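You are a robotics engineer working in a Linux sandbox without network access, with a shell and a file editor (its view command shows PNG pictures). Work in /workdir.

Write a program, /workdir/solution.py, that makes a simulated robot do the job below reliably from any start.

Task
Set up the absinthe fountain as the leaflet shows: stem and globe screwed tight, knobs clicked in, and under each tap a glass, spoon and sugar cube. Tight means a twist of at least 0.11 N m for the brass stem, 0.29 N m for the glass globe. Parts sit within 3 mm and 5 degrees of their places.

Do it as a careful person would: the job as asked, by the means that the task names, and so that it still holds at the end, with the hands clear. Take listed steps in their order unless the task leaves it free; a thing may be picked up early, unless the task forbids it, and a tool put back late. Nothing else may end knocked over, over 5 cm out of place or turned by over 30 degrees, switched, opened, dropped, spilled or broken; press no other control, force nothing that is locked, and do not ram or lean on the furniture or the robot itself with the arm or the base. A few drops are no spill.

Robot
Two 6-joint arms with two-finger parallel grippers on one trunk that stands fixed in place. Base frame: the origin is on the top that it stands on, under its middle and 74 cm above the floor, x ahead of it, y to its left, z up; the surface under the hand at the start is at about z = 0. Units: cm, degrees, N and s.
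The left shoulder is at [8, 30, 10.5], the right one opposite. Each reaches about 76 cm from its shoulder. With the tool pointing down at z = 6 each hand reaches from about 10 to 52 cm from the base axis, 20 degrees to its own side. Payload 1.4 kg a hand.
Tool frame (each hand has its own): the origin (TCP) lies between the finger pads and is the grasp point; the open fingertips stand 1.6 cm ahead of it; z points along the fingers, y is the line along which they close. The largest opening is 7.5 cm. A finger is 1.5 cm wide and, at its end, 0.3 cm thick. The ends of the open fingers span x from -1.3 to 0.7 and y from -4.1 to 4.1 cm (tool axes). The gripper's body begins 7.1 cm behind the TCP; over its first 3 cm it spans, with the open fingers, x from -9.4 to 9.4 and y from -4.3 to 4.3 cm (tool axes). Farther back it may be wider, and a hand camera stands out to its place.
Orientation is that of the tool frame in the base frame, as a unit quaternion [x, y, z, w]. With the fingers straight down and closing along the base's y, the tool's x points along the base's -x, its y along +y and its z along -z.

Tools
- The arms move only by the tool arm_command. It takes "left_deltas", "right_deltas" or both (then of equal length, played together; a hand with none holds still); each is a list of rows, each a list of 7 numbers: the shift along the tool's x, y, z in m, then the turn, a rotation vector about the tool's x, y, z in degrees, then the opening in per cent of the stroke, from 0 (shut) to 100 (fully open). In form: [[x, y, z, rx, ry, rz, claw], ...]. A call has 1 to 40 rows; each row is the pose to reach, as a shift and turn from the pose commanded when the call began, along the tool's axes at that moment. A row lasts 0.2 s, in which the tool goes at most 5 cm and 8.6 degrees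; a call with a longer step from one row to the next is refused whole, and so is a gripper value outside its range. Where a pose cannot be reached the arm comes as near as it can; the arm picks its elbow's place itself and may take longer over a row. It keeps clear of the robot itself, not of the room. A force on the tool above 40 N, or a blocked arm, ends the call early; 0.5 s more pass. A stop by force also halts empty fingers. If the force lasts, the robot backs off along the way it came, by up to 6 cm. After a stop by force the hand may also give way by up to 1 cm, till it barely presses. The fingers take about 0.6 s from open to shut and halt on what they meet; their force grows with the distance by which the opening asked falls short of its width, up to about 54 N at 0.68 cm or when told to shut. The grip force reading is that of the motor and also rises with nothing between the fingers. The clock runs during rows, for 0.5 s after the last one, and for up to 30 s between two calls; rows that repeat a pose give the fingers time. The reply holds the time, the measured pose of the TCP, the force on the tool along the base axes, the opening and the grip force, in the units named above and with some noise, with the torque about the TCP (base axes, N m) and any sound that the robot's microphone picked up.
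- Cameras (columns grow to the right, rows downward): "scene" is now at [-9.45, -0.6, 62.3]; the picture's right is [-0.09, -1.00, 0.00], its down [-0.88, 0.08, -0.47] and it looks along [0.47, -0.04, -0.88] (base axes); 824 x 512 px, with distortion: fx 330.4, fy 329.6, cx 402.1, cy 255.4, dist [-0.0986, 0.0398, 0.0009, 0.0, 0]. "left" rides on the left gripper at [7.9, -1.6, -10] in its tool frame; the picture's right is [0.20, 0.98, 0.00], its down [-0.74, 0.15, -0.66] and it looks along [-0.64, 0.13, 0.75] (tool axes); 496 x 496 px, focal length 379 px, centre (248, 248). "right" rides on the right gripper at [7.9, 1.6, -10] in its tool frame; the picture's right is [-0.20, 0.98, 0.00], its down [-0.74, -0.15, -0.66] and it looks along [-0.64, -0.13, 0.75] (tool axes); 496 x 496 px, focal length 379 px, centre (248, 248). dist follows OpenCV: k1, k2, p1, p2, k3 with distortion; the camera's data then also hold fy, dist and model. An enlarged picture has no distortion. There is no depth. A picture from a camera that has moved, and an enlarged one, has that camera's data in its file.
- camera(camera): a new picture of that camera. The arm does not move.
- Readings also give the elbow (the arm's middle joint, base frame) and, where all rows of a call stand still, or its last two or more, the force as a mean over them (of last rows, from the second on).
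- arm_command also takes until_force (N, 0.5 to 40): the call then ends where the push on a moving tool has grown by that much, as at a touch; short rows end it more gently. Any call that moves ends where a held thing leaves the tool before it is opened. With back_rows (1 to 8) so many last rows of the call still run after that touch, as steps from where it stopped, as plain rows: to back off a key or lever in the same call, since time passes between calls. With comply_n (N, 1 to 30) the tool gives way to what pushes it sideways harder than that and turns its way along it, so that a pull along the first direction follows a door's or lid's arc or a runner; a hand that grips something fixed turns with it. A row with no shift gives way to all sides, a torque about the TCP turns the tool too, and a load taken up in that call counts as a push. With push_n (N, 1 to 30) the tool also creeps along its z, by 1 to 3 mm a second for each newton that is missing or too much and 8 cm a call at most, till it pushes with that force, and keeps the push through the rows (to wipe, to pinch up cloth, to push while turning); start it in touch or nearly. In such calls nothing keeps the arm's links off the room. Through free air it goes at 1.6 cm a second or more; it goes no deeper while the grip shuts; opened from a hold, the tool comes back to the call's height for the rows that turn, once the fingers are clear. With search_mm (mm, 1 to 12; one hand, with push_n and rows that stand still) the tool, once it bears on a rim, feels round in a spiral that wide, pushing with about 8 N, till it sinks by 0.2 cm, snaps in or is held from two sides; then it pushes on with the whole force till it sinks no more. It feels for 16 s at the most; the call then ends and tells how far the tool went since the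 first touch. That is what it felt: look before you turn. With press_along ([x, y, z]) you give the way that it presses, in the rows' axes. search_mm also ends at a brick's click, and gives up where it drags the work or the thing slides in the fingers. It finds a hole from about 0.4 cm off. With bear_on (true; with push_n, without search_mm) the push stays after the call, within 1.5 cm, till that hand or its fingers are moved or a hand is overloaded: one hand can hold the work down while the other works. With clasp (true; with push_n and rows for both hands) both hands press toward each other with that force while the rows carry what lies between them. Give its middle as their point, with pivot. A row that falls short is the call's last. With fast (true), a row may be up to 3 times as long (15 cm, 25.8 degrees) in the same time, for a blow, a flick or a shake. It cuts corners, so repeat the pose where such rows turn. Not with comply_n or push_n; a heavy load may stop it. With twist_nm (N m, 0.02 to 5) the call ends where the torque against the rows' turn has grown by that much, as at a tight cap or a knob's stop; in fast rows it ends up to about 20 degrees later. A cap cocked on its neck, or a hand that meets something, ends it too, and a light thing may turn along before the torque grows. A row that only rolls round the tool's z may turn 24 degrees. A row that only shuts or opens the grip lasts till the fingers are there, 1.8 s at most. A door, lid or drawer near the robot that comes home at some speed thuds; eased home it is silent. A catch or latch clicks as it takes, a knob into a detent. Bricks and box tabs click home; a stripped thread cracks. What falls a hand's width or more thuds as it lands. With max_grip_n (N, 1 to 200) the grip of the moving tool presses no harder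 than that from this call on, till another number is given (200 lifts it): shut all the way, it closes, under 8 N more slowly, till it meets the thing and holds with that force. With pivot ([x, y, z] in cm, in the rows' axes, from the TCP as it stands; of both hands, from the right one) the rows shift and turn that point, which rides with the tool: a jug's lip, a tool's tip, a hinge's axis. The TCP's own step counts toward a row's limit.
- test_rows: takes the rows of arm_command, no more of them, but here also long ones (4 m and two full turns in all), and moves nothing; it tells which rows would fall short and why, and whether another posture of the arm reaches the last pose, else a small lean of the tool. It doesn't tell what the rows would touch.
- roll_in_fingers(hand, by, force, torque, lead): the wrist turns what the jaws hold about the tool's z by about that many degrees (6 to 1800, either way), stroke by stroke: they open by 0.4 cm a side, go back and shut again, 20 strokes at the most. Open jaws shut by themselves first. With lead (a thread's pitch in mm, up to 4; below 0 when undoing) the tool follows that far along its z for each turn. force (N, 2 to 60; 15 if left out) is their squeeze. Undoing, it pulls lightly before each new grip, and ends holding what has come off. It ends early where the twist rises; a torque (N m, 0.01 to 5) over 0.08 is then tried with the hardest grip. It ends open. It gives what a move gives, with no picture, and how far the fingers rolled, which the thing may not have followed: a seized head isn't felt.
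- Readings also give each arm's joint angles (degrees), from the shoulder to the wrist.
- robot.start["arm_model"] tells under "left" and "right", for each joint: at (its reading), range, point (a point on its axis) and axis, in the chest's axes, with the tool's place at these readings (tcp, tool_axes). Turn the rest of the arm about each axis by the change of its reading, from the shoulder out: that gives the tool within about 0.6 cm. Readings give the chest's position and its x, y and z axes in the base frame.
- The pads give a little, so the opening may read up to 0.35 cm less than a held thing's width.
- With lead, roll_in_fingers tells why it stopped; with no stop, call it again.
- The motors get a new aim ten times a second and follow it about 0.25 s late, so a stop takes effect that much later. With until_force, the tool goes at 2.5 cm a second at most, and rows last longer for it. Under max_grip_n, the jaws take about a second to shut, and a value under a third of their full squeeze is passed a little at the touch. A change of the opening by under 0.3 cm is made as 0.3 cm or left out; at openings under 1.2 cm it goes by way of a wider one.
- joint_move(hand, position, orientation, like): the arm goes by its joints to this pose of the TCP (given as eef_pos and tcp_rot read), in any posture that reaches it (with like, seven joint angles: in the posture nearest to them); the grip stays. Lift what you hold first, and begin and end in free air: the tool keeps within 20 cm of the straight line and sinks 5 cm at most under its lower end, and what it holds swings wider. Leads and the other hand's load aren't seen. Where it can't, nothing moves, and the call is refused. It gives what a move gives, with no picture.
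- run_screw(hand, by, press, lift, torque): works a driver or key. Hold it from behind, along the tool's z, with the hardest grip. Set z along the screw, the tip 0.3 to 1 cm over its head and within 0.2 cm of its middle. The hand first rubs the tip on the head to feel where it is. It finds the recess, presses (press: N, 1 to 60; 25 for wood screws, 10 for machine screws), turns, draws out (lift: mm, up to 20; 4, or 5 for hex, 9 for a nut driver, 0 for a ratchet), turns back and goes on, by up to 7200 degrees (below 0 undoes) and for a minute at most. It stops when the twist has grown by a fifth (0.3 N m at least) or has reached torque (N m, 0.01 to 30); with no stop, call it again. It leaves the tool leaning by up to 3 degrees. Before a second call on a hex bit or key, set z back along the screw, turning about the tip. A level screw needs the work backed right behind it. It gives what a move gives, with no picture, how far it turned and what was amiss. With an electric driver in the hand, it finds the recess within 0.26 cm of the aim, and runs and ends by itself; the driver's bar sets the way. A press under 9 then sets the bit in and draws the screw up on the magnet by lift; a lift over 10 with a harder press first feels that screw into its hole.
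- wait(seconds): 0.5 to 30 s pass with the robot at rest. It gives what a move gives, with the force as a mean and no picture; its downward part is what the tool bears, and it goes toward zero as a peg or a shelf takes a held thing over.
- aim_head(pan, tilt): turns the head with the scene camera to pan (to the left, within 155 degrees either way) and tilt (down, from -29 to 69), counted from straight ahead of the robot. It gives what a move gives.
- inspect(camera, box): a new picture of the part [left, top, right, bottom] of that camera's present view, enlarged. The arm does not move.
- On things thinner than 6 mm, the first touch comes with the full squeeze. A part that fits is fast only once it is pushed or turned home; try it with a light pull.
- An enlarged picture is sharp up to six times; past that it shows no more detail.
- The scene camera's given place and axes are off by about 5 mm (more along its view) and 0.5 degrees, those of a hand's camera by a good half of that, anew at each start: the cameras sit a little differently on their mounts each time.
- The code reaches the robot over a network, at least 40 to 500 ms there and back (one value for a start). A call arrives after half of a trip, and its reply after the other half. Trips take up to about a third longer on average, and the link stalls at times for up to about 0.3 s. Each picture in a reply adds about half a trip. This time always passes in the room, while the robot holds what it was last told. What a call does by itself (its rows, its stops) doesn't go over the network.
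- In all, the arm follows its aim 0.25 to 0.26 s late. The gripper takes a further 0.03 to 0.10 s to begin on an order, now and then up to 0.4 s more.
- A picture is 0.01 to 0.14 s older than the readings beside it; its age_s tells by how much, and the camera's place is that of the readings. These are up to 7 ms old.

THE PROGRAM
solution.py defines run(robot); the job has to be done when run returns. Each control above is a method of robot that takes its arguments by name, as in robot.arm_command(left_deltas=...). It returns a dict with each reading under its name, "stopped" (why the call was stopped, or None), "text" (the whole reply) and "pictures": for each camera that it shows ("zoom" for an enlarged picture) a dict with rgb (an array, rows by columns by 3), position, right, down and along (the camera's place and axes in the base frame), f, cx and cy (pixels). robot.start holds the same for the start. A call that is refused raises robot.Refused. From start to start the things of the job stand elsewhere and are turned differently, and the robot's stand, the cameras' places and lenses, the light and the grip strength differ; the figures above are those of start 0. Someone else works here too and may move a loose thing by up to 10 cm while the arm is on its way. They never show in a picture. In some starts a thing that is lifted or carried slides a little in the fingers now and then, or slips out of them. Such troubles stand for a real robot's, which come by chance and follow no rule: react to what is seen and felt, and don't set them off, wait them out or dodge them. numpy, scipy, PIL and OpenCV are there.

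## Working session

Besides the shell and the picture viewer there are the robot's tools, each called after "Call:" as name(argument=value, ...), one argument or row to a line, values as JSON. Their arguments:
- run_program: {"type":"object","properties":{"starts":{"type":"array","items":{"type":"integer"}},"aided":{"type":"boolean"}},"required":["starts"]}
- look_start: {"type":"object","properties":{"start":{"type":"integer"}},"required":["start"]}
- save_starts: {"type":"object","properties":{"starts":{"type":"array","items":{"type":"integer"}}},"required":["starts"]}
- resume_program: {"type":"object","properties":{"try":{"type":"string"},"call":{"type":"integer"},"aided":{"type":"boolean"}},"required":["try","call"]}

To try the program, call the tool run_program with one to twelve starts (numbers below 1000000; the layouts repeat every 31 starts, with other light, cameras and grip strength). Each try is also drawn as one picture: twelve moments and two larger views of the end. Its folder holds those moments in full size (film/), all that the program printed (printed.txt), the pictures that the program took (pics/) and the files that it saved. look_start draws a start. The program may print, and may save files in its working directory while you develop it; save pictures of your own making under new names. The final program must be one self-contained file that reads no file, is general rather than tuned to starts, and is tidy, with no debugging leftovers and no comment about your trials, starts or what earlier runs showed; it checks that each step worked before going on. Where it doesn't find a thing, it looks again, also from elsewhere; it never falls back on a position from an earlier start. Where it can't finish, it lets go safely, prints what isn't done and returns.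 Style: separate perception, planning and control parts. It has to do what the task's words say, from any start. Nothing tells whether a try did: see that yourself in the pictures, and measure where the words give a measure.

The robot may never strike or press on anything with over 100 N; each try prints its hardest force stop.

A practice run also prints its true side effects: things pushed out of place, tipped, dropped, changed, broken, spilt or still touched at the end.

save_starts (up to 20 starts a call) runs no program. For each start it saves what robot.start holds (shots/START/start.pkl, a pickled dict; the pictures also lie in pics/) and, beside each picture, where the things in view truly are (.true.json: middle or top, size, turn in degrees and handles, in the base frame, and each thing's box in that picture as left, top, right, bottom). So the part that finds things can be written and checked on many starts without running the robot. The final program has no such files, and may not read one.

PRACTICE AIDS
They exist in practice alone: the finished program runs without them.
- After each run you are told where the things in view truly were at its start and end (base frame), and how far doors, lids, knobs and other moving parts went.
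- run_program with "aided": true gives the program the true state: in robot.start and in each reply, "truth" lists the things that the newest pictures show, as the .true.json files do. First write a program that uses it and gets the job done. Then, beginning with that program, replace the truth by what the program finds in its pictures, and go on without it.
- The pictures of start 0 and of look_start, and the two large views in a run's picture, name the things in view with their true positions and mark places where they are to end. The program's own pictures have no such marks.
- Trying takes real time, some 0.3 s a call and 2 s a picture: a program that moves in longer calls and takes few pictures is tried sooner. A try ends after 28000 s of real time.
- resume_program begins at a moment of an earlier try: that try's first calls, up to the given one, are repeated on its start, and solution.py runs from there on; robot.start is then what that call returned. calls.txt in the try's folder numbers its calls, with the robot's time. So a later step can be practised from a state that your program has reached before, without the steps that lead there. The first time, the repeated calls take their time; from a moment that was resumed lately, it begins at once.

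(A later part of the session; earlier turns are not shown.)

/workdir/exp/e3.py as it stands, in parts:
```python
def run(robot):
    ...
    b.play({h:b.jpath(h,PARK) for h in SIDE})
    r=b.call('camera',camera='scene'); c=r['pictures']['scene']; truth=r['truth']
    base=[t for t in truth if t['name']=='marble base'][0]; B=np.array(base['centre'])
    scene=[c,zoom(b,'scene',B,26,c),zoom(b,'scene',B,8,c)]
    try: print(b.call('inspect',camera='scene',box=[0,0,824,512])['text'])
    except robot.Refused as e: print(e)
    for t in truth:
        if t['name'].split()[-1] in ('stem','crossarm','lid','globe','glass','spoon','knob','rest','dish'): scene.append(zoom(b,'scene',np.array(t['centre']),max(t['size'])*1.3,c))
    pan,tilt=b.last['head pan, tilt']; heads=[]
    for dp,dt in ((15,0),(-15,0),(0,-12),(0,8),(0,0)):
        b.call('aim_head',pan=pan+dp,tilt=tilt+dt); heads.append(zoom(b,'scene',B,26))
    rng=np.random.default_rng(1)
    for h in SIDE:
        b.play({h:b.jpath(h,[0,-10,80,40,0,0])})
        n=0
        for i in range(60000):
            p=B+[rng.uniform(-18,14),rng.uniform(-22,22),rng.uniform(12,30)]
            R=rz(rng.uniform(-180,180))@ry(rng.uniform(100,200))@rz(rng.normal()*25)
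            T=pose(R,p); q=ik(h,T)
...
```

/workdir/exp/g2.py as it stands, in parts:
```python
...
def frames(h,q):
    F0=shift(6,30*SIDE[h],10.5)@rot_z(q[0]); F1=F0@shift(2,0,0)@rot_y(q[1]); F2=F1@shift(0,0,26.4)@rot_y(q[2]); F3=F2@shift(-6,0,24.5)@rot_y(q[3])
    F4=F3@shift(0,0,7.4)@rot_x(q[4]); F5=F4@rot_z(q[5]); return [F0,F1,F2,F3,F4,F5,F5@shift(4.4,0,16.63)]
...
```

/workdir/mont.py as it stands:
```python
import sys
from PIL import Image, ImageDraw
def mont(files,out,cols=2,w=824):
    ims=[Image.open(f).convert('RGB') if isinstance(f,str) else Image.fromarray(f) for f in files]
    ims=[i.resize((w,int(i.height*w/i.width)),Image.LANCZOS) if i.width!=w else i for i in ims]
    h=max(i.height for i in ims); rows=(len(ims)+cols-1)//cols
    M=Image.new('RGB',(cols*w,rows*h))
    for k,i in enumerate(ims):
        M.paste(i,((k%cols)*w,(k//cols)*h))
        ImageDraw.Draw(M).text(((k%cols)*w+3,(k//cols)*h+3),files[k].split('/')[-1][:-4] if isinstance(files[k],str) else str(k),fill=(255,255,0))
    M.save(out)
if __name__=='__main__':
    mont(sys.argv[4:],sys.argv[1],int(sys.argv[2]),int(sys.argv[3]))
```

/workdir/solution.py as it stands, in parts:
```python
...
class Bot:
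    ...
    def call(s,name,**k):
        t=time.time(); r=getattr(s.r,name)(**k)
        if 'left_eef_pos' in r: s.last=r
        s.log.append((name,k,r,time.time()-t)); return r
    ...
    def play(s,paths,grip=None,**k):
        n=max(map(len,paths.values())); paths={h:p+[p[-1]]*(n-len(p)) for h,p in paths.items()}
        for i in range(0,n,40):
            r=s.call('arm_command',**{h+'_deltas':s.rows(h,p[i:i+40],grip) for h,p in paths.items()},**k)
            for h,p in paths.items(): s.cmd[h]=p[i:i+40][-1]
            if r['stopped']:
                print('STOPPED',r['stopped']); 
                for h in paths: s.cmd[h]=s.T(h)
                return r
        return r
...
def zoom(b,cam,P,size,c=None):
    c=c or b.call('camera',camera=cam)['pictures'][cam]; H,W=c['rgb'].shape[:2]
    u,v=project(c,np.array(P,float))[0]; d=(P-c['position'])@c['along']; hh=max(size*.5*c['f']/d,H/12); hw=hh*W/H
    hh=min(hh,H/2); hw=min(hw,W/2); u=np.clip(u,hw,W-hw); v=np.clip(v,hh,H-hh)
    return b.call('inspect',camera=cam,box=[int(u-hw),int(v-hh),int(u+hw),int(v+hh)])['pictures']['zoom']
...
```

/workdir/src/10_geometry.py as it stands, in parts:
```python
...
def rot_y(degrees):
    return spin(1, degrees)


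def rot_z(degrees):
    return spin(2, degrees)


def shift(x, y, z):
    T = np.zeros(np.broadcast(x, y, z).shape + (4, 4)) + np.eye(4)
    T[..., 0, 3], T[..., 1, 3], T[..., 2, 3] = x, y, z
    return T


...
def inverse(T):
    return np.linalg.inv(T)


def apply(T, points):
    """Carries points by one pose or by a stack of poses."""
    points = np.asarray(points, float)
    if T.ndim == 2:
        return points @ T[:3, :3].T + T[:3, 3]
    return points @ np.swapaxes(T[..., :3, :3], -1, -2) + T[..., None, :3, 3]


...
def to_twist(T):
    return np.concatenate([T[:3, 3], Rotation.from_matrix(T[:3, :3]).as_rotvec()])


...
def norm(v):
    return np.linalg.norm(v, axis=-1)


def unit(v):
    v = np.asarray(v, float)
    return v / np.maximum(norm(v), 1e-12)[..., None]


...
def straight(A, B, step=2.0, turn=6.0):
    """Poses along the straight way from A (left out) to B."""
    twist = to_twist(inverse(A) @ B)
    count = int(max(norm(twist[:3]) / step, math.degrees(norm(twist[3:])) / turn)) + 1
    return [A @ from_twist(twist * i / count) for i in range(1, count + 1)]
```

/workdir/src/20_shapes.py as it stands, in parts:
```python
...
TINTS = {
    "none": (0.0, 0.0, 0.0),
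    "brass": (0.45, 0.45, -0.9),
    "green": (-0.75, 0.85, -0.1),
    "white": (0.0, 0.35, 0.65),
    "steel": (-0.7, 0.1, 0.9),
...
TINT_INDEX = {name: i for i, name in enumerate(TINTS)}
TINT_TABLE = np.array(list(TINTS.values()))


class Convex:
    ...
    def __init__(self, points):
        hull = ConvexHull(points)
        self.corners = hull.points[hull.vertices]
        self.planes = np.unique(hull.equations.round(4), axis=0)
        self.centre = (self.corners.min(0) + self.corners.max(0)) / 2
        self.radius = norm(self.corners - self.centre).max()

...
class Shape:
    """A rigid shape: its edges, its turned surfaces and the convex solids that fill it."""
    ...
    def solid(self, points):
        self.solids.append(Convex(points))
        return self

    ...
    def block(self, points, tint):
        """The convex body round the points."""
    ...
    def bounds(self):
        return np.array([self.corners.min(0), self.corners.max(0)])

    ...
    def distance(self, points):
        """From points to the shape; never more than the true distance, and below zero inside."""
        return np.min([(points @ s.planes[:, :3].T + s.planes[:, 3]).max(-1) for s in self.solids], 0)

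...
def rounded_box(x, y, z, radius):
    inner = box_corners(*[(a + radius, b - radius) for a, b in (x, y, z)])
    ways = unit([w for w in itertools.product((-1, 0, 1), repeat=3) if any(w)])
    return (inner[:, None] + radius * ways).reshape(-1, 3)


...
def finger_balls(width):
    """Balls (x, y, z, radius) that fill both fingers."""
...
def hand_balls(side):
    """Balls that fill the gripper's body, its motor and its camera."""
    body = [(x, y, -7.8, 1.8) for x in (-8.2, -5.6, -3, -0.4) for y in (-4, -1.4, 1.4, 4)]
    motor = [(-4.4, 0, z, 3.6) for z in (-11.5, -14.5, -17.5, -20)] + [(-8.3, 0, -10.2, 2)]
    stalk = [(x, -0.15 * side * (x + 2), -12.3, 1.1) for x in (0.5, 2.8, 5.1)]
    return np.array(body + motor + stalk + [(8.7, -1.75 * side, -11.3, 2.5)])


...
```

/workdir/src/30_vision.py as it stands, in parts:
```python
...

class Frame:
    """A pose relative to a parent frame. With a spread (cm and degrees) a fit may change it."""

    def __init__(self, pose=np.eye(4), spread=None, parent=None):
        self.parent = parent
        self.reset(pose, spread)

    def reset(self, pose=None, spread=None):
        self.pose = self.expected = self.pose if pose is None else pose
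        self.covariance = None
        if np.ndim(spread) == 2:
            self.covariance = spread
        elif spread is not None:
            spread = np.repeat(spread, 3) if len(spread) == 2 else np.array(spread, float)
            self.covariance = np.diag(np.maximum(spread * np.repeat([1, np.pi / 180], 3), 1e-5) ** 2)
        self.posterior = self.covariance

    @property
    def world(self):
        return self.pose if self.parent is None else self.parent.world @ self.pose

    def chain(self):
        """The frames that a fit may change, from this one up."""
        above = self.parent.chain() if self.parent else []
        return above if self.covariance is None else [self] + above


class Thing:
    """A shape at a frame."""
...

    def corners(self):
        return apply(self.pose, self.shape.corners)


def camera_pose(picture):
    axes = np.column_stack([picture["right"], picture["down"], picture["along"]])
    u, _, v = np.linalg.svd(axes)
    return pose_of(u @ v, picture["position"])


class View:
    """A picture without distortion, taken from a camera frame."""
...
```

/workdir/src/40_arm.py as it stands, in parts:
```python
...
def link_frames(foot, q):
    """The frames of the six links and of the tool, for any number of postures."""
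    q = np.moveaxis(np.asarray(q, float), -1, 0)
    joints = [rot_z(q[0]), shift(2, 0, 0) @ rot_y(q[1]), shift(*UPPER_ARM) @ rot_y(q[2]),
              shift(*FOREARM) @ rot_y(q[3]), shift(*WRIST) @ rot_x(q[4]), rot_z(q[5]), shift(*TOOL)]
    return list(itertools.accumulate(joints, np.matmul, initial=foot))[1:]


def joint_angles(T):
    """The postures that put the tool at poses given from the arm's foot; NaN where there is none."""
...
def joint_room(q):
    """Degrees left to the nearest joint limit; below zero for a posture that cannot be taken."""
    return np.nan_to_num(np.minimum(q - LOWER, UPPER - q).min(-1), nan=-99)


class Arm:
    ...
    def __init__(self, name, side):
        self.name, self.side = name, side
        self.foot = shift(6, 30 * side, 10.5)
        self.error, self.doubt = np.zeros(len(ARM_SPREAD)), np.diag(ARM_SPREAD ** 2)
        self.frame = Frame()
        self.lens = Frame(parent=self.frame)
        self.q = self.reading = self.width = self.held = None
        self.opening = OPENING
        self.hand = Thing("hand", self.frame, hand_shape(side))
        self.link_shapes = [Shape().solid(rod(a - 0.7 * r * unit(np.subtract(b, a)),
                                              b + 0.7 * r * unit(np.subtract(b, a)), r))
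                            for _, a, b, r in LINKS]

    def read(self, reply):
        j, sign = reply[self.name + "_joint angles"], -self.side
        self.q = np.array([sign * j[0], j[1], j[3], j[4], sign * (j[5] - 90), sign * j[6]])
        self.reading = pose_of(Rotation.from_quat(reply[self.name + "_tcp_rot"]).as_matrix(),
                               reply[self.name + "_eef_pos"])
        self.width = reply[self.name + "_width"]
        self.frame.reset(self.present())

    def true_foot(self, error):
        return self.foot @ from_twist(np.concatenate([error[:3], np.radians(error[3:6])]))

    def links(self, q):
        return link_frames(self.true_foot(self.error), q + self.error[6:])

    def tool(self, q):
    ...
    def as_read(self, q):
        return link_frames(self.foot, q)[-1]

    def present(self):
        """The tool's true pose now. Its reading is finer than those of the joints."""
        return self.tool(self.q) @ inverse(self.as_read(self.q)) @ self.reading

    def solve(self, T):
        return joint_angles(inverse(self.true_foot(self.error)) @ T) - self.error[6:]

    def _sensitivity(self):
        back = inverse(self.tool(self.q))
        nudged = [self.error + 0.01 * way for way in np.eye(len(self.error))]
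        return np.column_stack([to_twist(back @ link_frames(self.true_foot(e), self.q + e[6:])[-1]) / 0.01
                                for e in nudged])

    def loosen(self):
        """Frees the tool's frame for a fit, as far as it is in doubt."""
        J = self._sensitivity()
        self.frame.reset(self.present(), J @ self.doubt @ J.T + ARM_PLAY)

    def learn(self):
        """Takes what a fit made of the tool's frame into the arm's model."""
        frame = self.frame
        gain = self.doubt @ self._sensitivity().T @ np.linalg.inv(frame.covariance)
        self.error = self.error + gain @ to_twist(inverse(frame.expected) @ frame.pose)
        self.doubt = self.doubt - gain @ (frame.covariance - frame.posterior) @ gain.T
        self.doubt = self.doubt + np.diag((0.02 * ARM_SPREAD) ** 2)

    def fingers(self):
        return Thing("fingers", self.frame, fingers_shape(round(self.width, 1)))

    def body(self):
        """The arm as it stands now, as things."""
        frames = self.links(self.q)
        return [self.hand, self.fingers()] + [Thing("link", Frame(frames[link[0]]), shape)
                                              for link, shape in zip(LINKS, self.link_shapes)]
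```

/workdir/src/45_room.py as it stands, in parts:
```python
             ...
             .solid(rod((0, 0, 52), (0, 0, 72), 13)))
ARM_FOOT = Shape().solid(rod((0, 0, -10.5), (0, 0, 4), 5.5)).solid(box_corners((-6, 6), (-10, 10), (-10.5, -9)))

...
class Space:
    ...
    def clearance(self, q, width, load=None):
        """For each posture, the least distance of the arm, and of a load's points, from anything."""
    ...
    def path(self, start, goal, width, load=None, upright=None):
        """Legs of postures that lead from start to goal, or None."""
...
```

View /workdir/pics/a.png

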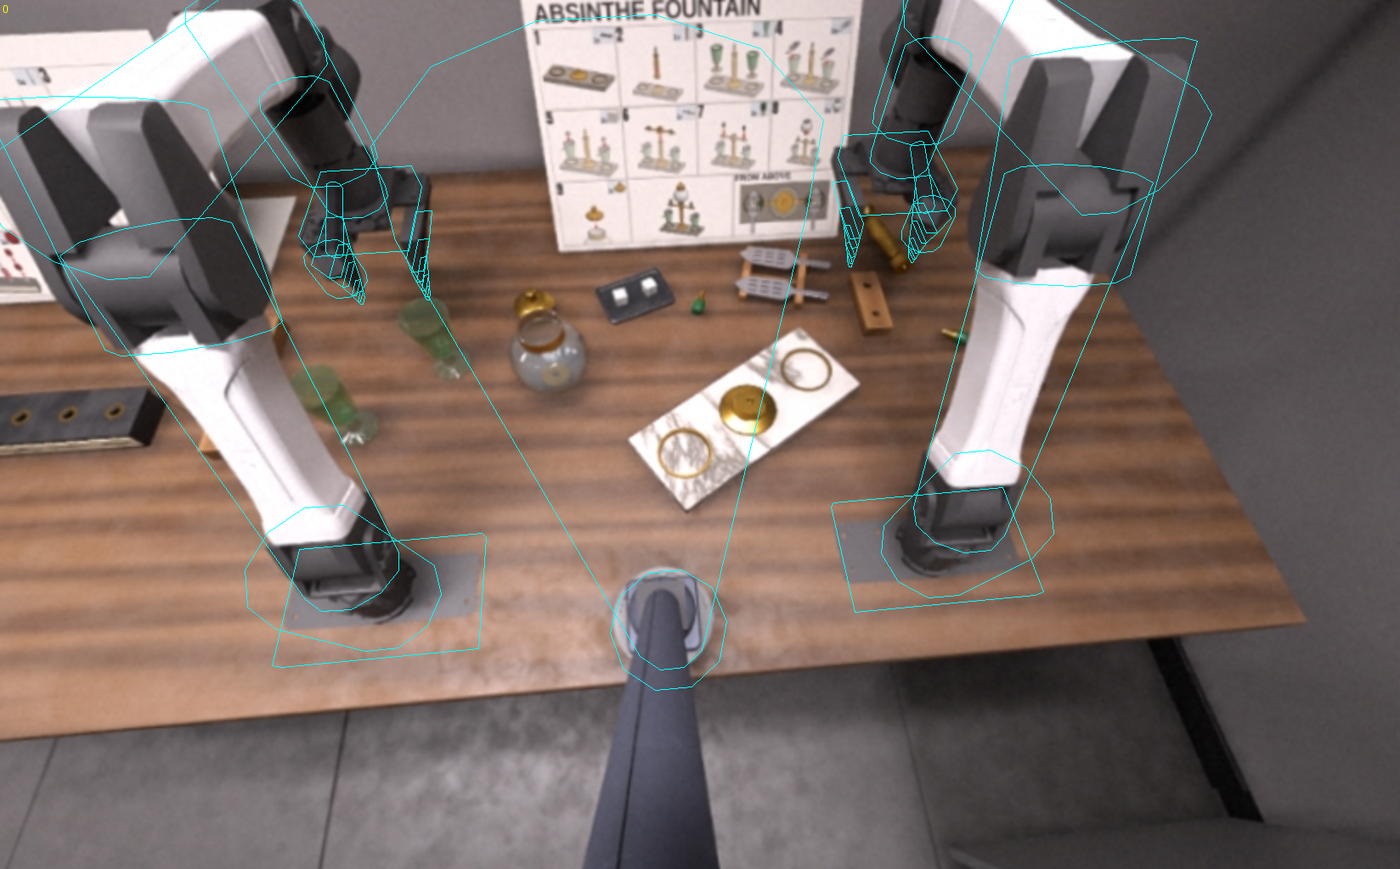

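```bash
cd /workdir; python - <<'E'
s=open('src/45_room.py').read()
a=s.index('POLE ='); b=s.index('ARM_FOOT =')
s=s[:a]+'''POLE = Thing("pole", Frame(), Shape().solid(rod((0, 0, 0), (0, 0, 3), 6))
             .solid(np.vstack([rod((0, 0, 0), (0, 0, 30), 3.5), rod((-9, 0, 55), (-9, 0, 70), 9)])))
'''+s[b:]
open('src/45_room.py','w').write(s)
s=open('src/40_arm.py').read()
s=s.replace('''        return link_frames(self.true_foot(self.error), q + self.error[6:])
''','''        frames = link_frames(self.true_foot(self.error), q + self.error[6:])
        return frames[:-1] + [frames[-1] @ self.slack]
''')
s=s.replace('''        return joint_angles(inverse(self.true_foot(self.error)) @ T) - self.error[6:]''','''        return joint_angles(inverse(self.true_foot(self.error)) @ T @ inverse(self.slack)) - self.error[6:]''')
s=s.replace('''        self.frame = Frame()
''','''        self.slack = np.eye(4)
        self.frame = Frame()
''')
s=s.replace('''        J = self._sensitivity()
        self.frame.reset''','''        self.slack = np.eye(4)
        J = self._sensitivity()
        self.frame.reset''')
s=s.replace('''ARM_SPREAD) ** 2)

    def fingers''','''ARM_SPREAD) ** 2)
        self.slack = inverse(self.present()) @ frame.pose
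        frame.reset()

    def fingers''')
open('src/40_arm.py','w').write(s)
s=open('src/30_vision.py').read()
s=s.replace('''class Frame:
''','''def scatter(spread, at=np.eye(4)):
    """Covariance of a pose from spreads (cm, then degrees) along and about the axes of `at`."""
    spread = np.repeat(spread, 3) if len(spread) == 2 else np.array(spread, float)
    R = at[:3, :3]
    carry = np.block([[R, np.cross(at[:3, 3], R.T).T], [0 * R, R]])
    carry = carry * np.maximum(spread * np.repeat([1, np.pi / 180], 3), 1e-5)
    return carry @ carry.T


class Frame:
''')
s=s.replace('''        self.covariance = None
        if np.ndim(spread) == 2:
            self.covariance = spread
        elif spread is not None:
            spread = np.repeat(spread, 3) if len(spread) == 2 else np.array(spread, float)
            self.covariance = np.diag(np.maximum(spread * np.repeat([1, np.pi / 180], 3), 1e-5) ** 2)
        self.posterior = self.covariance
''','''        self.posterior = self.covariance = scatter(spread) if np.ndim(spread) == 1 else spread
''')
s=s.replace('''    def corners(self):
''','''    @property
    def middle(self):
        return apply(self.pose, self.shape.bounds.mean(0))

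    def corners(self):
''')
s=s.replace('''def camera_pose(picture):''','''def stand(thing, pose, slide, turn, parent=None):
    """Says that a thing rests at about this pose: it may be off sideways and about the vertical."""
    thing.frame.parent = parent
    thing.frame.reset(pose if parent is None else inverse(parent.world) @ pose)
    level = inverse(pose) @ shift(*thing.middle)
    thing.frame.reset(spread=scatter((slide, slide, 0.02, 0.15, 0.15, turn), level))


def camera_pose(picture):''')
open('src/30_vision.py','w').write(s)
E
cat > src/47_grasps.py <<'E'


# ------------------------------------------------------------------------------------------------
# Planning: grasps
# ------------------------------------------------------------------------------------------------

class Grip:
    """The ways to take hold of one kind of thing: tool poses in the thing's frame.

    Each row of `poses` is one grasp, repeated for all the turns that leave the thing looking the same.
    """

    def __init__(self, kind, width, force, spots, tilts, best_tilt, ways=(0,), symmetry=36, spare=0.9):
        self.width, self.force, self.opening = width, force, min(OPENING, width + 2 * spare)
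        self.turns = rot_z(np.arange(symmetry) * 360 / symmetry)
        shut, opened = finger_balls(width), np.vstack([finger_balls(self.opening), hand_balls(1)])
        poses, costs = [], []
        for (spot, depth), tilt, way in itertools.product(spots, tilts, ways):
            pose = shift(*spot) @ rot_z(way) @ rot_y(180 - tilt) @ shift(0, 0, -depth)
            gaps = [(SHAPES[kind].distance(apply(pose, b[:, :3])) - b[:, 3]).min() for b in (shut, opened)]
            if gaps[0] > -0.1 and gaps[1] > 0.2:
                poses.append(self.turns @ pose)
                costs.append(abs(tilt - best_tilt) / 30 + depth)
        self.poses, self.costs = np.array(poses), np.array(costs)


def on_axis(*pairs):
    """Spots on a thing's axis: their heights, and how far ahead of the grasp point they lie."""
    return [((0, 0, height), depth) for height, depth in pairs]


GRIPS = {
    "stem": Grip("stem", 2.44, 45, on_axis((6.8, 0.55)), (62, 70, 78, 86), 66),
    "glass": Grip("glass", 5.8, 18, on_axis((9.0, 0)), (0, 12, 24, 36, 48, 60), 20),
    "spoon": Grip("spoon", 1.0, 25, [((0, -6.9, 0.1), 0.8)], (-15, 0, 12, 24, 36), 10, (90, 270), 1, 0.8),
    "cube": Grip("cube", 1.6, 10, on_axis((0.9, 1.0), (1.0, 1.2)), (-15, 0, 12, 24, 36), 5, symmetry=4,
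                 spare=0.55),
    "crossarm": Grip("crossarm", 3.3, 40, on_axis((1.9, 0.3), (2.5, 1.1)), (20, 30, 40, 50), 35,
                     range(0, 180, 15), 2),
    "knob": Grip("knob", 1.76, 45, on_axis((2.7, 1.05)), (56, 64, 72, 80), 64, spare=0.7),
    "globe": Grip("globe", 5.4, 40, on_axis((10.5, 0.5)), (40, 50, 60, 70, 80), 62),
    "lid": Grip("lid", 1.56, 35, on_axis((3.15, 0.95)), (20, 30, 40, 48, 54), 40),
}
BACK_OFF = 5.0   # the open hand comes and goes by this much along its fingers
LIFT = 3.0       # a thing is lifted and lowered by this much straight up


def pose_costs(space, grip, tools, lift, check=True):
    """What it costs to take or leave a thing with the tool at these poses; infinite where it can't."""
    shape, tools = tools.shape[:-2], tools.reshape(-1, 4, 4)
    costs, alive = np.zeros(len(tools)), np.arange(len(tools))
    stages = [(0, 0, grip.opening, 0.12), (0, lift, grip.width, 0.7), (BACK_OFF, 0, grip.opening, 0.7)]
    if check:
        stages += [(BACK_OFF / 2, 0, grip.opening, 0.3), (0, lift / 2, grip.width, 0.3)]
    for back, up, width, needed in stages:
        q = space.arm.solve(shift(0, 0, up) @ tools[alive] @ shift(0, 0, -back))
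        room = joint_room(q)
        good = (room > 3.5) & (np.abs(q[:, 4]) < 78)
        alive, q = alive[good], q[good]
        costs[alive] += 2.5 / room[good] + (q[:, 4] / 130) ** 2
        if check and len(alive):
            gaps = space.clearance(q, width)
            costs[alive] += 0.3 * np.maximum(2 - gaps, 0)
            alive = alive[gaps > needed]
    result = np.full(len(tools), np.inf)
    result[alive] = costs[alive]
    return result.reshape(shape)
E
python - <<'E'
from dev import *
for k,g in GRIPS.items(): print(k,g.poses.shape,g.costs)
E
```

```text
stem (2, 36, 4, 4) [0.68 0.95]
glass (6, 36, 4, 4) [0.67 0.27 0.13 0.53 0.93 1.33]
spoon (10, 1, 4, 4) [1.63 1.63 1.13 1.13 0.87 0.87 1.27 1.27 1.67 1.67]
cube (10, 4, 4, 4) [1.67 1.17 1.23 1.63 2.03 1.87 1.37 1.43 1.83 2.23]
crossarm (71, 2, 4, 4) [0.8  0.8  0.8  0.8  0.8  0.8  0.8  0.47 0.47 0.47 0.47 0.47 0.47 0.47 0.47 0.47 0.47 0.47 0.47 0.47 0.47 0.8  0.8  0.8  0.8  0.8  0.8  0.8  1.6  1.6  1.6  1.6  1.6  1.6  1.6  1.6  1.6  1.6  1.6
 1.6  1.27 1.27 1.27 1.27 1.27 1.27 1.27 1.27 1.27 1.27 1.27 1.27 1.27 1.27 1.27 1.27 1.27 1.27 1.27 1.27 1.6  1.6  1.6  1.6  1.6  1.6  1.6  1.6  1.6  1.6  1.6 ]
knob (0,) []
globe (5, 36, 4, 4) [1.23 0.9  0.57 0.77 1.1 ]
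lid (5, 36, 4, 4) [1.62 1.28 0.95 1.22 1.42]
```

```bash
cd /workdir; python - <<'E'
from dev import *
for kind,w,sp,d,tl in (('knob',1.76,2.7,1.05,(56,64,72,80)),('stem',2.44,6.8,.55,(62,70,78,86))):
  for t in tl:
    pose=shift(0,0,sp)@rot_y(180-t)@shift(0,0,-d); b=finger_balls(w); g=SHAPES[kind].distance(apply(pose,b[:,:3]))-b[:,3]; i=g.argmin(); print(kind,t,g[i],b[i],apply(pose,b[i,:3]))
E
```

```text
knob 56 -0.2114305217698078 [-0.18  1.16 -0.1   0.27] [-0.85  1.16  3.5 ]
knob 64 -0.16789872840605968 [ 0.39  1.41 -1.8   0.41] [-2.73  1.41  3.6 ]
knob 72 -0.13128694973539545 [ 0.17  1.68 -2.9   0.62] [-3.81  1.68  3.76]
knob 80 -0.3549069581676225 [-0.02  2.   -4.1   0.8 ] [-5.07  2.    3.61]
stem 62 0.022285752873047182 [-0.26  1.44  0.5   0.22] [0.08 1.44 7.06]
stem 70 0.012911810628129239 [-0.26  1.44  0.5   0.22] [0.04 1.44 7.06]
stem 78 0.0033110012876227946 [-0.26  1.44  0.5   0.22] [0.01 1.44 7.07]
stem 86 0.010009339217691704 [-0.26  1.44  0.5   0.22] [-0.03  1.44  7.07]
```

```bash
cd /workdir; python - <<'E'
s=open('src/20_shapes.py').read()
s=s.replace('''        self.centre = (self.corners''','''        bevels = np.column_stack([COMPASS, -(self.corners @ COMPASS.T).max(0)])
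        self.bevelled = np.vstack([self.planes, bevels]).T
        self.centre = (self.corners''')
s=s.replace('''TINT_TABLE = np.array(list(TINTS.values()))
''','''TINT_TABLE = np.array(list(TINTS.values()))
COMPASS = unit([way for way in itertools.product((-1, 0, 1), repeat=3) if any(way)])
''')
s=s.replace('''    ways = unit([w for w in itertools.product((-1, 0, 1), repeat=3) if any(w)])
    return (inner[:, None] + radius * ways)''','''    return (inner[:, None] + radius * COMPASS)''')
s=s.replace("(points @ s.planes[:, :3].T + s.planes[:, 3]).max(-1)","(points @ s.bevelled[:3] + s.bevelled[3]).max(-1)")
open('src/20_shapes.py','w').write(s)
E
python - <<'E'
from dev import *
for k,g in GRIPS.items(): print(k,g.poses.shape,g.costs[:10])
E
```

```text
stem (4, 36, 4, 4) [0.68 0.68 0.95 1.22]
glass (6, 36, 4, 4) [0.67 0.27 0.13 0.53 0.93 1.33]
spoon (10, 1, 4, 4) [1.63 1.63 1.13 1.13 0.87 0.87 1.27 1.27 1.67 1.67]
cube (10, 4, 4, 4) [1.67 1.17 1.23 1.63 2.03 1.87 1.37 1.43 1.83 2.23]
crossarm (71, 2, 4, 4) [0.8  0.8  0.8  0.8  0.8  0.8  0.8  0.47 0.47 0.47]
knob (4, 36, 4, 4) [1.32 1.05 1.32 1.58]
globe (5, 36, 4, 4) [1.23 0.9  0.57 0.77 1.1 ]
lid (5, 36, 4, 4) [1.62 1.28 0.95 1.22 1.42]
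```

```bash
cd /workdir; cat > src/50_rig.py <<'E'


# ------------------------------------------------------------------------------------------------
# Control: moves and pictures
# ------------------------------------------------------------------------------------------------

class Setback(Exception):
    """A move or a look did not go as planned."""


class Rig:
    """The robot's controls, with the arms' models and the head camera's calibration."""

    def __init__(self, robot):
        self.robot = robot
        self.arms = [Arm("left", 1), Arm("right", -1)]
        self.head_error, self.home_pan = np.eye(4), None
        self._note(robot.start)
        self.head_picture = robot.start["pictures"]["scene"]
        self.head_pose = camera_pose(self.head_picture)
        for arm in self.arms:
            arm.picture = robot.start["pictures"][arm.name]
            arm.mount = inverse(arm.reading) @ camera_pose(arm.picture)
            arm.lens.reset(arm.mount, (0.3, 0.25))

    def _note(self, reply):
        self.pan, self.tilt = reply["head pan, tilt"]
        for arm in self.arms:
            arm.read(reply)

    def call(self, control, **arguments):
        try:
            reply = getattr(self.robot, control)(**arguments)
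        except self.robot.Refused as refusal:
            raise Setback(f"{control} was refused: {refusal}") from None
        if "left_eef_pos" in reply:
            self._note(reply)
        return reply

    def other(self, arm):
        return self.arms[arm is self.arms[0]]

    # Moves

    def rows(self, arm, postures, openings=None, **options):
        """Plays postures as rows from where the arm stands; openings are in cm."""
        openings = np.broadcast_to(arm.opening if openings is None else openings, len(postures))
        back = inverse(arm.as_read(arm.solve(arm.present())))
        rows = []
        for T, opening in zip(back @ arm.as_read(np.array(postures)), openings):
            twist = to_twist(T)
            rows.append([*(twist[:3] / 100), *np.degrees(twist[3:]), min(100, 100 * opening / OPENING)])
        if not np.isfinite(rows).all():
            raise Setback("a pose is out of reach")
        arm.opening = float(openings[-1])
        return self.call("arm_command", **{arm.name + "_deltas": np.array(rows).tolist()}, **options)

    def follow(self, arm, legs, pace=1.0, rest=1, opening=None):
        """Moves along legs of postures, easing in and out of each."""
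        timed = []
        for leg in legs:
            T = arm.as_read(leg)
            turns = Rotation.from_matrix(np.swapaxes(T[:-1, :3, :3], 1, 2) @ T[1:, :3, :3]).magnitude()
            efforts = np.maximum(norm(np.diff(T[:, :3, 3], axis=0)) / 3.6, np.degrees(turns) / 7) / pace
            effort = np.concatenate([[0], np.cumsum(efforts + 1e-6)])
            pieces = math.ceil(effort[-1] / 32)
            count = math.ceil(effort[-1] / pieces) + 2
            speeds = np.minimum(np.minimum(np.arange(1, count + 1), np.arange(count, 0, -1)), 3)
            for piece in range(pieces):
                marks = (piece + np.cumsum(speeds) / speeds.sum()) * effort[-1] / pieces
                timed.append(list(np.column_stack([np.interp(marks, effort, joint) for joint in leg.T])))
        timed[-1] += timed[-1][-1:] * rest
        while timed:
            postures = timed.pop(0)
            while timed and len(postures) + len(timed[0]) <= 40:
                postures += timed.pop(0)
            stopped = self.rows(arm, postures, opening)["stopped"]
            if stopped:
                raise Setback(f"the {arm.name} arm was stopped: {stopped}")

    def line(self, arm, target, step=0.5, turn=2.0):
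        """Postures along the straight way from the tool's present pose to a target."""
        start = arm.present()
        postures = arm.solve(np.array([start] + straight(start, target, step, turn)))
        if joint_room(postures).min() < -1:
            raise Setback("a straight move is out of reach")
        return postures

    def glide(self, arm, target, pace=0.35, within=None):
        """Moves the tool straight to a pose and, if asked, trims it to within so many cm."""
        self.follow(arm, [self.line(arm, target)], pace)
        for _ in range(4) if within else ():
            distance, angle = gap(arm.present(), target)
            if distance < within and angle < 6 * within:
                break
            self.rows(arm, [arm.solve(target)] * 2)

    def grip(self, arm, opening, force=None):
        """Opens or shuts the fingers where the hand stands."""
        limit = {} if force is None else {"max_grip_n": force}
        return self.rows(arm, [arm.solve(arm.present())] * 2, opening, **limit)

    # Pictures

    def aim_head(self, pan, tilt):
        if abs(pan - self.pan) + abs(tilt - self.tilt) > 1:
            self.call("aim_head", pan=float(pan), tilt=float(tilt))
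            self.head_picture = self.call("camera", camera="scene")["pictures"]["scene"]
            self.head_pose = camera_pose(self.head_picture)

    def head_frame(self):
        """The head camera's pose. Its calibration holds best at the pan where it was made."""
        if self.home_pan is None:
            return Frame(self.head_pose @ self.head_error, (0.5, 0.5, 1.0, 0.5, 0.5, 0.5))
        return Frame(self.head_pose @ self.head_error, [0.03 + 0.007 * abs(self.pan - self.home_pan)] * 2)

    def _enlarged(self, camera, picture, pose, points, margin):
        """A picture of the part of a camera's view that holds the points, or None if they are outside."""
        size = np.array(picture["rgb"].shape[1::-1])
        low, high = 0 * size, size
        if points is not None:
            local = apply(inverse(pose), points)
            flat = local[:, :2] / np.maximum(local[:, 2:], 1)
            k1, k2 = picture.get("dist", (0, 0))[:2]
            square = (flat * flat).sum(1, keepdims=True).clip(0, 2.5)
            pixels = flat * (1 + k1 * square + k2 * square ** 2) * picture["f"] + [picture["cx"], picture["cy"]]
            pad = margin * picture["f"] / max(norm(local).mean(), 1)
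            low, high = np.maximum(pixels.min(0) - pad, 0), np.minimum(pixels.max(0) + pad, size)
            if (high - low).min() < 4:
                return None
            half = max(((high - low) / size).max(), 1 / 6) * size / 2
            centre = np.clip((low + high) / 2, half, size - half)
            low, high = centre - half, centre + half
        return self.call("inspect", camera=camera, box=[int(round(v)) for v in (*low, *high)])["pictures"]["zoom"]

    def head_view(self, frame, points=None, margin=1.5):
        """A view from the head, enlarged round the points, or None."""
        picture = self._enlarged("scene", self.head_picture, frame.world, points, margin)
        if picture is None:
            return None
        blockers = [thing for arm in self.arms for thing in arm.body()]
        return View(picture, Frame(inverse(self.head_pose) @ camera_pose(picture), None, frame), blockers)

    def hand_view(self, arm, points=None, margin=1.5):
        """A view from a hand, enlarged round the points if there are any, or None."""
        if points is None:
            picture = self.call("camera", camera=arm.name)["pictures"][arm.name]
        else:
            picture = self._enlarged(arm.name, arm.picture, arm.lens.world, points, margin)
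        if picture is None:
            return None
        frame = Frame(inverse(arm.reading @ arm.mount) @ camera_pose(picture), None, arm.lens)
        return View(picture, frame, [arm.hand, arm.fingers()] + self.other(arm).body())

    def park_both(self):
        """Folds both arms back from the start, out of the head camera's way."""
        for posture in (RAISED, PARKED):
            for arm in self.arms:
                self.follow(arm, [np.linspace(arm.q, posture, 20)])
E
cat > build.py <<'E'
"""build.py [extra files]: solution.py = sources (+ development extras)"""
import glob,sys
open('/workdir/solution.py','w').write(''.join(open(f).read() for f in sorted(glob.glob('/workdir/src/[0-9]*.py'))+sys.argv[1:]))
E
cat > exp/e5.py <<'E'

import pickle,os,time
def run(robot):
    print(os.getcwd(),os.path.exists('/workdir/dev.py'),os.cpu_count())
    rig=Rig(robot); rig.park_both(); truth={}; out=[]
    def add(r):
        for t in r['truth']: truth[t['name'],tuple(t['centre'])]=t
    add(robot.start)
    def pack(p): return dict(p,rgb=cv2.imencode('.png',p['rgb'])[1])
    for pan in (-55,0,55):
        rig.aim_head(pan,55); tiles=[]
        r=rig.call('inspect',camera='scene',box=[0,0,824,512]); add(r); full=r['pictures']['zoom']
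        for i in range(3):
            for j in range(3):
                r=rig.call('inspect',camera='scene',box=[i*262,j*163,i*262+300,j*163+186]); add(r); tiles.append(pack(r['pictures']['zoom']))
        out.append((pan,pack(rig.head_picture),pack(full),tiles))
    pickle.dump((list(truth.values()),out,rig.call('wait',seconds=.5),robot.start['head pan, tilt']),open('out.pkl','wb'))
E
python build.py exp/e5.py
```

```text
(no output)
```

Call:
run_program(
  starts=[0,5],
  aided=true,
)

```text
start 0: the program ran to its end; ended at 47 s after 41 calls; force stops 0; side effects: none; picture: runs/009_start0/film.png
truly, at the start (base frame, cm): marble base middle [24.1, -12.0, 2.6], turned 123.0 degrees; brass lid middle [44.0, 15.3, 1.9], turned 40.0 degrees; absinthe glass middle [26.5, 36.5, 5.0], turned -99.0 degrees; slotted spoon middle [43.4, -19.4, 1.7], turned -15.0 degrees; sugar cube middle [44.3, 3.2, 1.2], turned -74.0 degrees; absinthe glass middle [35.3, 25.8, 5.0], turned -146.0 degrees; slotted spoon middle [49.1, -20.9, 1.7], turned -15.0 degrees; sugar cube middle [45.8, -0.9, 1.2], turned -64.0 degrees; brass stem middle [54.3, -35.9, 1.5], turned 14.0 degrees; green tap knob middle [34.2, -41.8, 0.9], turned 171.0 degrees; green tap knob middle [42.7, -7.8, 0.9], turned 90.0 degrees; glass globe middle [31.7, 11.8, 5.6], turned -153.0 degrees; small wooden block middle [40.5, -31.5, 1.0], turned 0.0 degrees; spoon rest middle [46.6, -18.9, 0.8], turned -105.0 degrees; pick block middle [33.5, 51.0, 1.3], turned 0.0 degrees; cocktail pick middle [25.5, 51.0, 6.9], turned 90.0 degrees
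truly, at the end (base frame, cm): marble base middle [24.1, -12.0, 2.6], turned 123.0 degrees; brass lid middle [44.0, 15.3, 1.9], turned 40.0 degrees; absinthe glass middle [26.5, 36.5, 5.0], turned -99.0 degrees; slotted spoon middle [43.4, -19.4, 1.7], turned -15.0 degrees; sugar cube middle [44.3, 3.2, 1.2], turned -74.0 degrees; absinthe glass middle [35.3, 25.8, 5.0], turned -146.0 degrees; slotted spoon middle [49.1, -20.9, 1.7], turned -15.0 degrees; sugar cube middle [45.8, -0.9, 1.2], turned -64.0 degrees; green tap knob middle [42.7, -7.8, 0.9], turned 90.0 degrees; glass globe middle [31.7, 11.8, 5.6], turned -153.0 degrees; small wooden block middle [40.5, -31.5, 1.0], turned 0.0 degrees; spoon rest middle [46.6, -18.9, 0.8], turned -105.0 degrees
/workdir/runs/009_start0 True 2

start 5: the program ran to its end; ended at 35 s after 41 calls; force stops 0; side effects: none; picture: runs/009_start5/film.png
truly, at the start (base frame, cm): marble base middle [31.8, 24.4, 2.6], turned -94.0 degrees; brass crossarm middle [44.6, -22.6, 1.5], turned -31.0 degrees; brass lid middle [32.8, 45.7, 1.9], turned -26.0 degrees; absinthe glass middle [18.0, 16.6, 5.0], turned -45.0 degrees; slotted spoon middle [42.9, 12.5, 1.7], turned 4.0 degrees; sugar cube middle [46.2, 31.0, 1.2], turned -103.0 degrees; absinthe glass middle [15.4, 42.8, 5.0], turned 73.0 degrees; slotted spoon middle [48.7, 12.9, 1.7], turned 4.0 degrees; sugar cube middle [45.6, 26.7, 1.2], turned -93.0 degrees; brass stem middle [14.2, 1.0, 1.5], turned 69.0 degrees; green tap knob middle [45.9, -11.7, 0.9], turned -22.0 degrees; green tap knob middle [28.0, 1.6, 0.9], turned -64.0 degrees; sugar dish middle [45.9, 28.8, 0.4], turned -98.0 degrees; spoon rest middle [45.7, 14.0, 0.8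], turned -86.0 degrees; fountain leaflet middle [62.8, 18.3, 13.3], turned -89.0 degrees; small wooden block middle [40.5, -1.5, 1.0], turned 0.0 degrees
truly, at the end (base frame, cm): marble base middle [31.8, 24.4, 2.6], turned -94.0 degrees; brass crossarm middle [44.6, -22.6, 1.5], turned -31.0 degrees; brass lid middle [32.8, 45.7, 1.9], turned -26.0 degrees; absinthe glass middle [18.0, 16.6, 5.0], turned -45.0 degrees; slotted spoon middle [42.9, 12.5, 1.7], turned 4.0 degrees; sugar cube middle [46.2, 31.0, 1.2], turned -103.0 degrees; absinthe glass middle [15.4, 42.8, 5.0], turned 73.0 degrees; slotted spoon middle [48.7, 12.9, 1.7], turned 4.0 degrees; sugar cube middle [45.6, 26.7, 1.2], turned -93.0 degrees; brass stem middle [14.2, 1.0, 1.5], turned 69.0 degrees; green tap knob middle [45.9, -11.7, 0.9], turned -22.0 degrees; green tap knob middle [28.0, 1.6, 0.9], turned -64.0 degrees; glass globe middle [41.9, 57.7, 5.6], turned -85.0 degrees
/workdir/runs/009_start5 True 2
```

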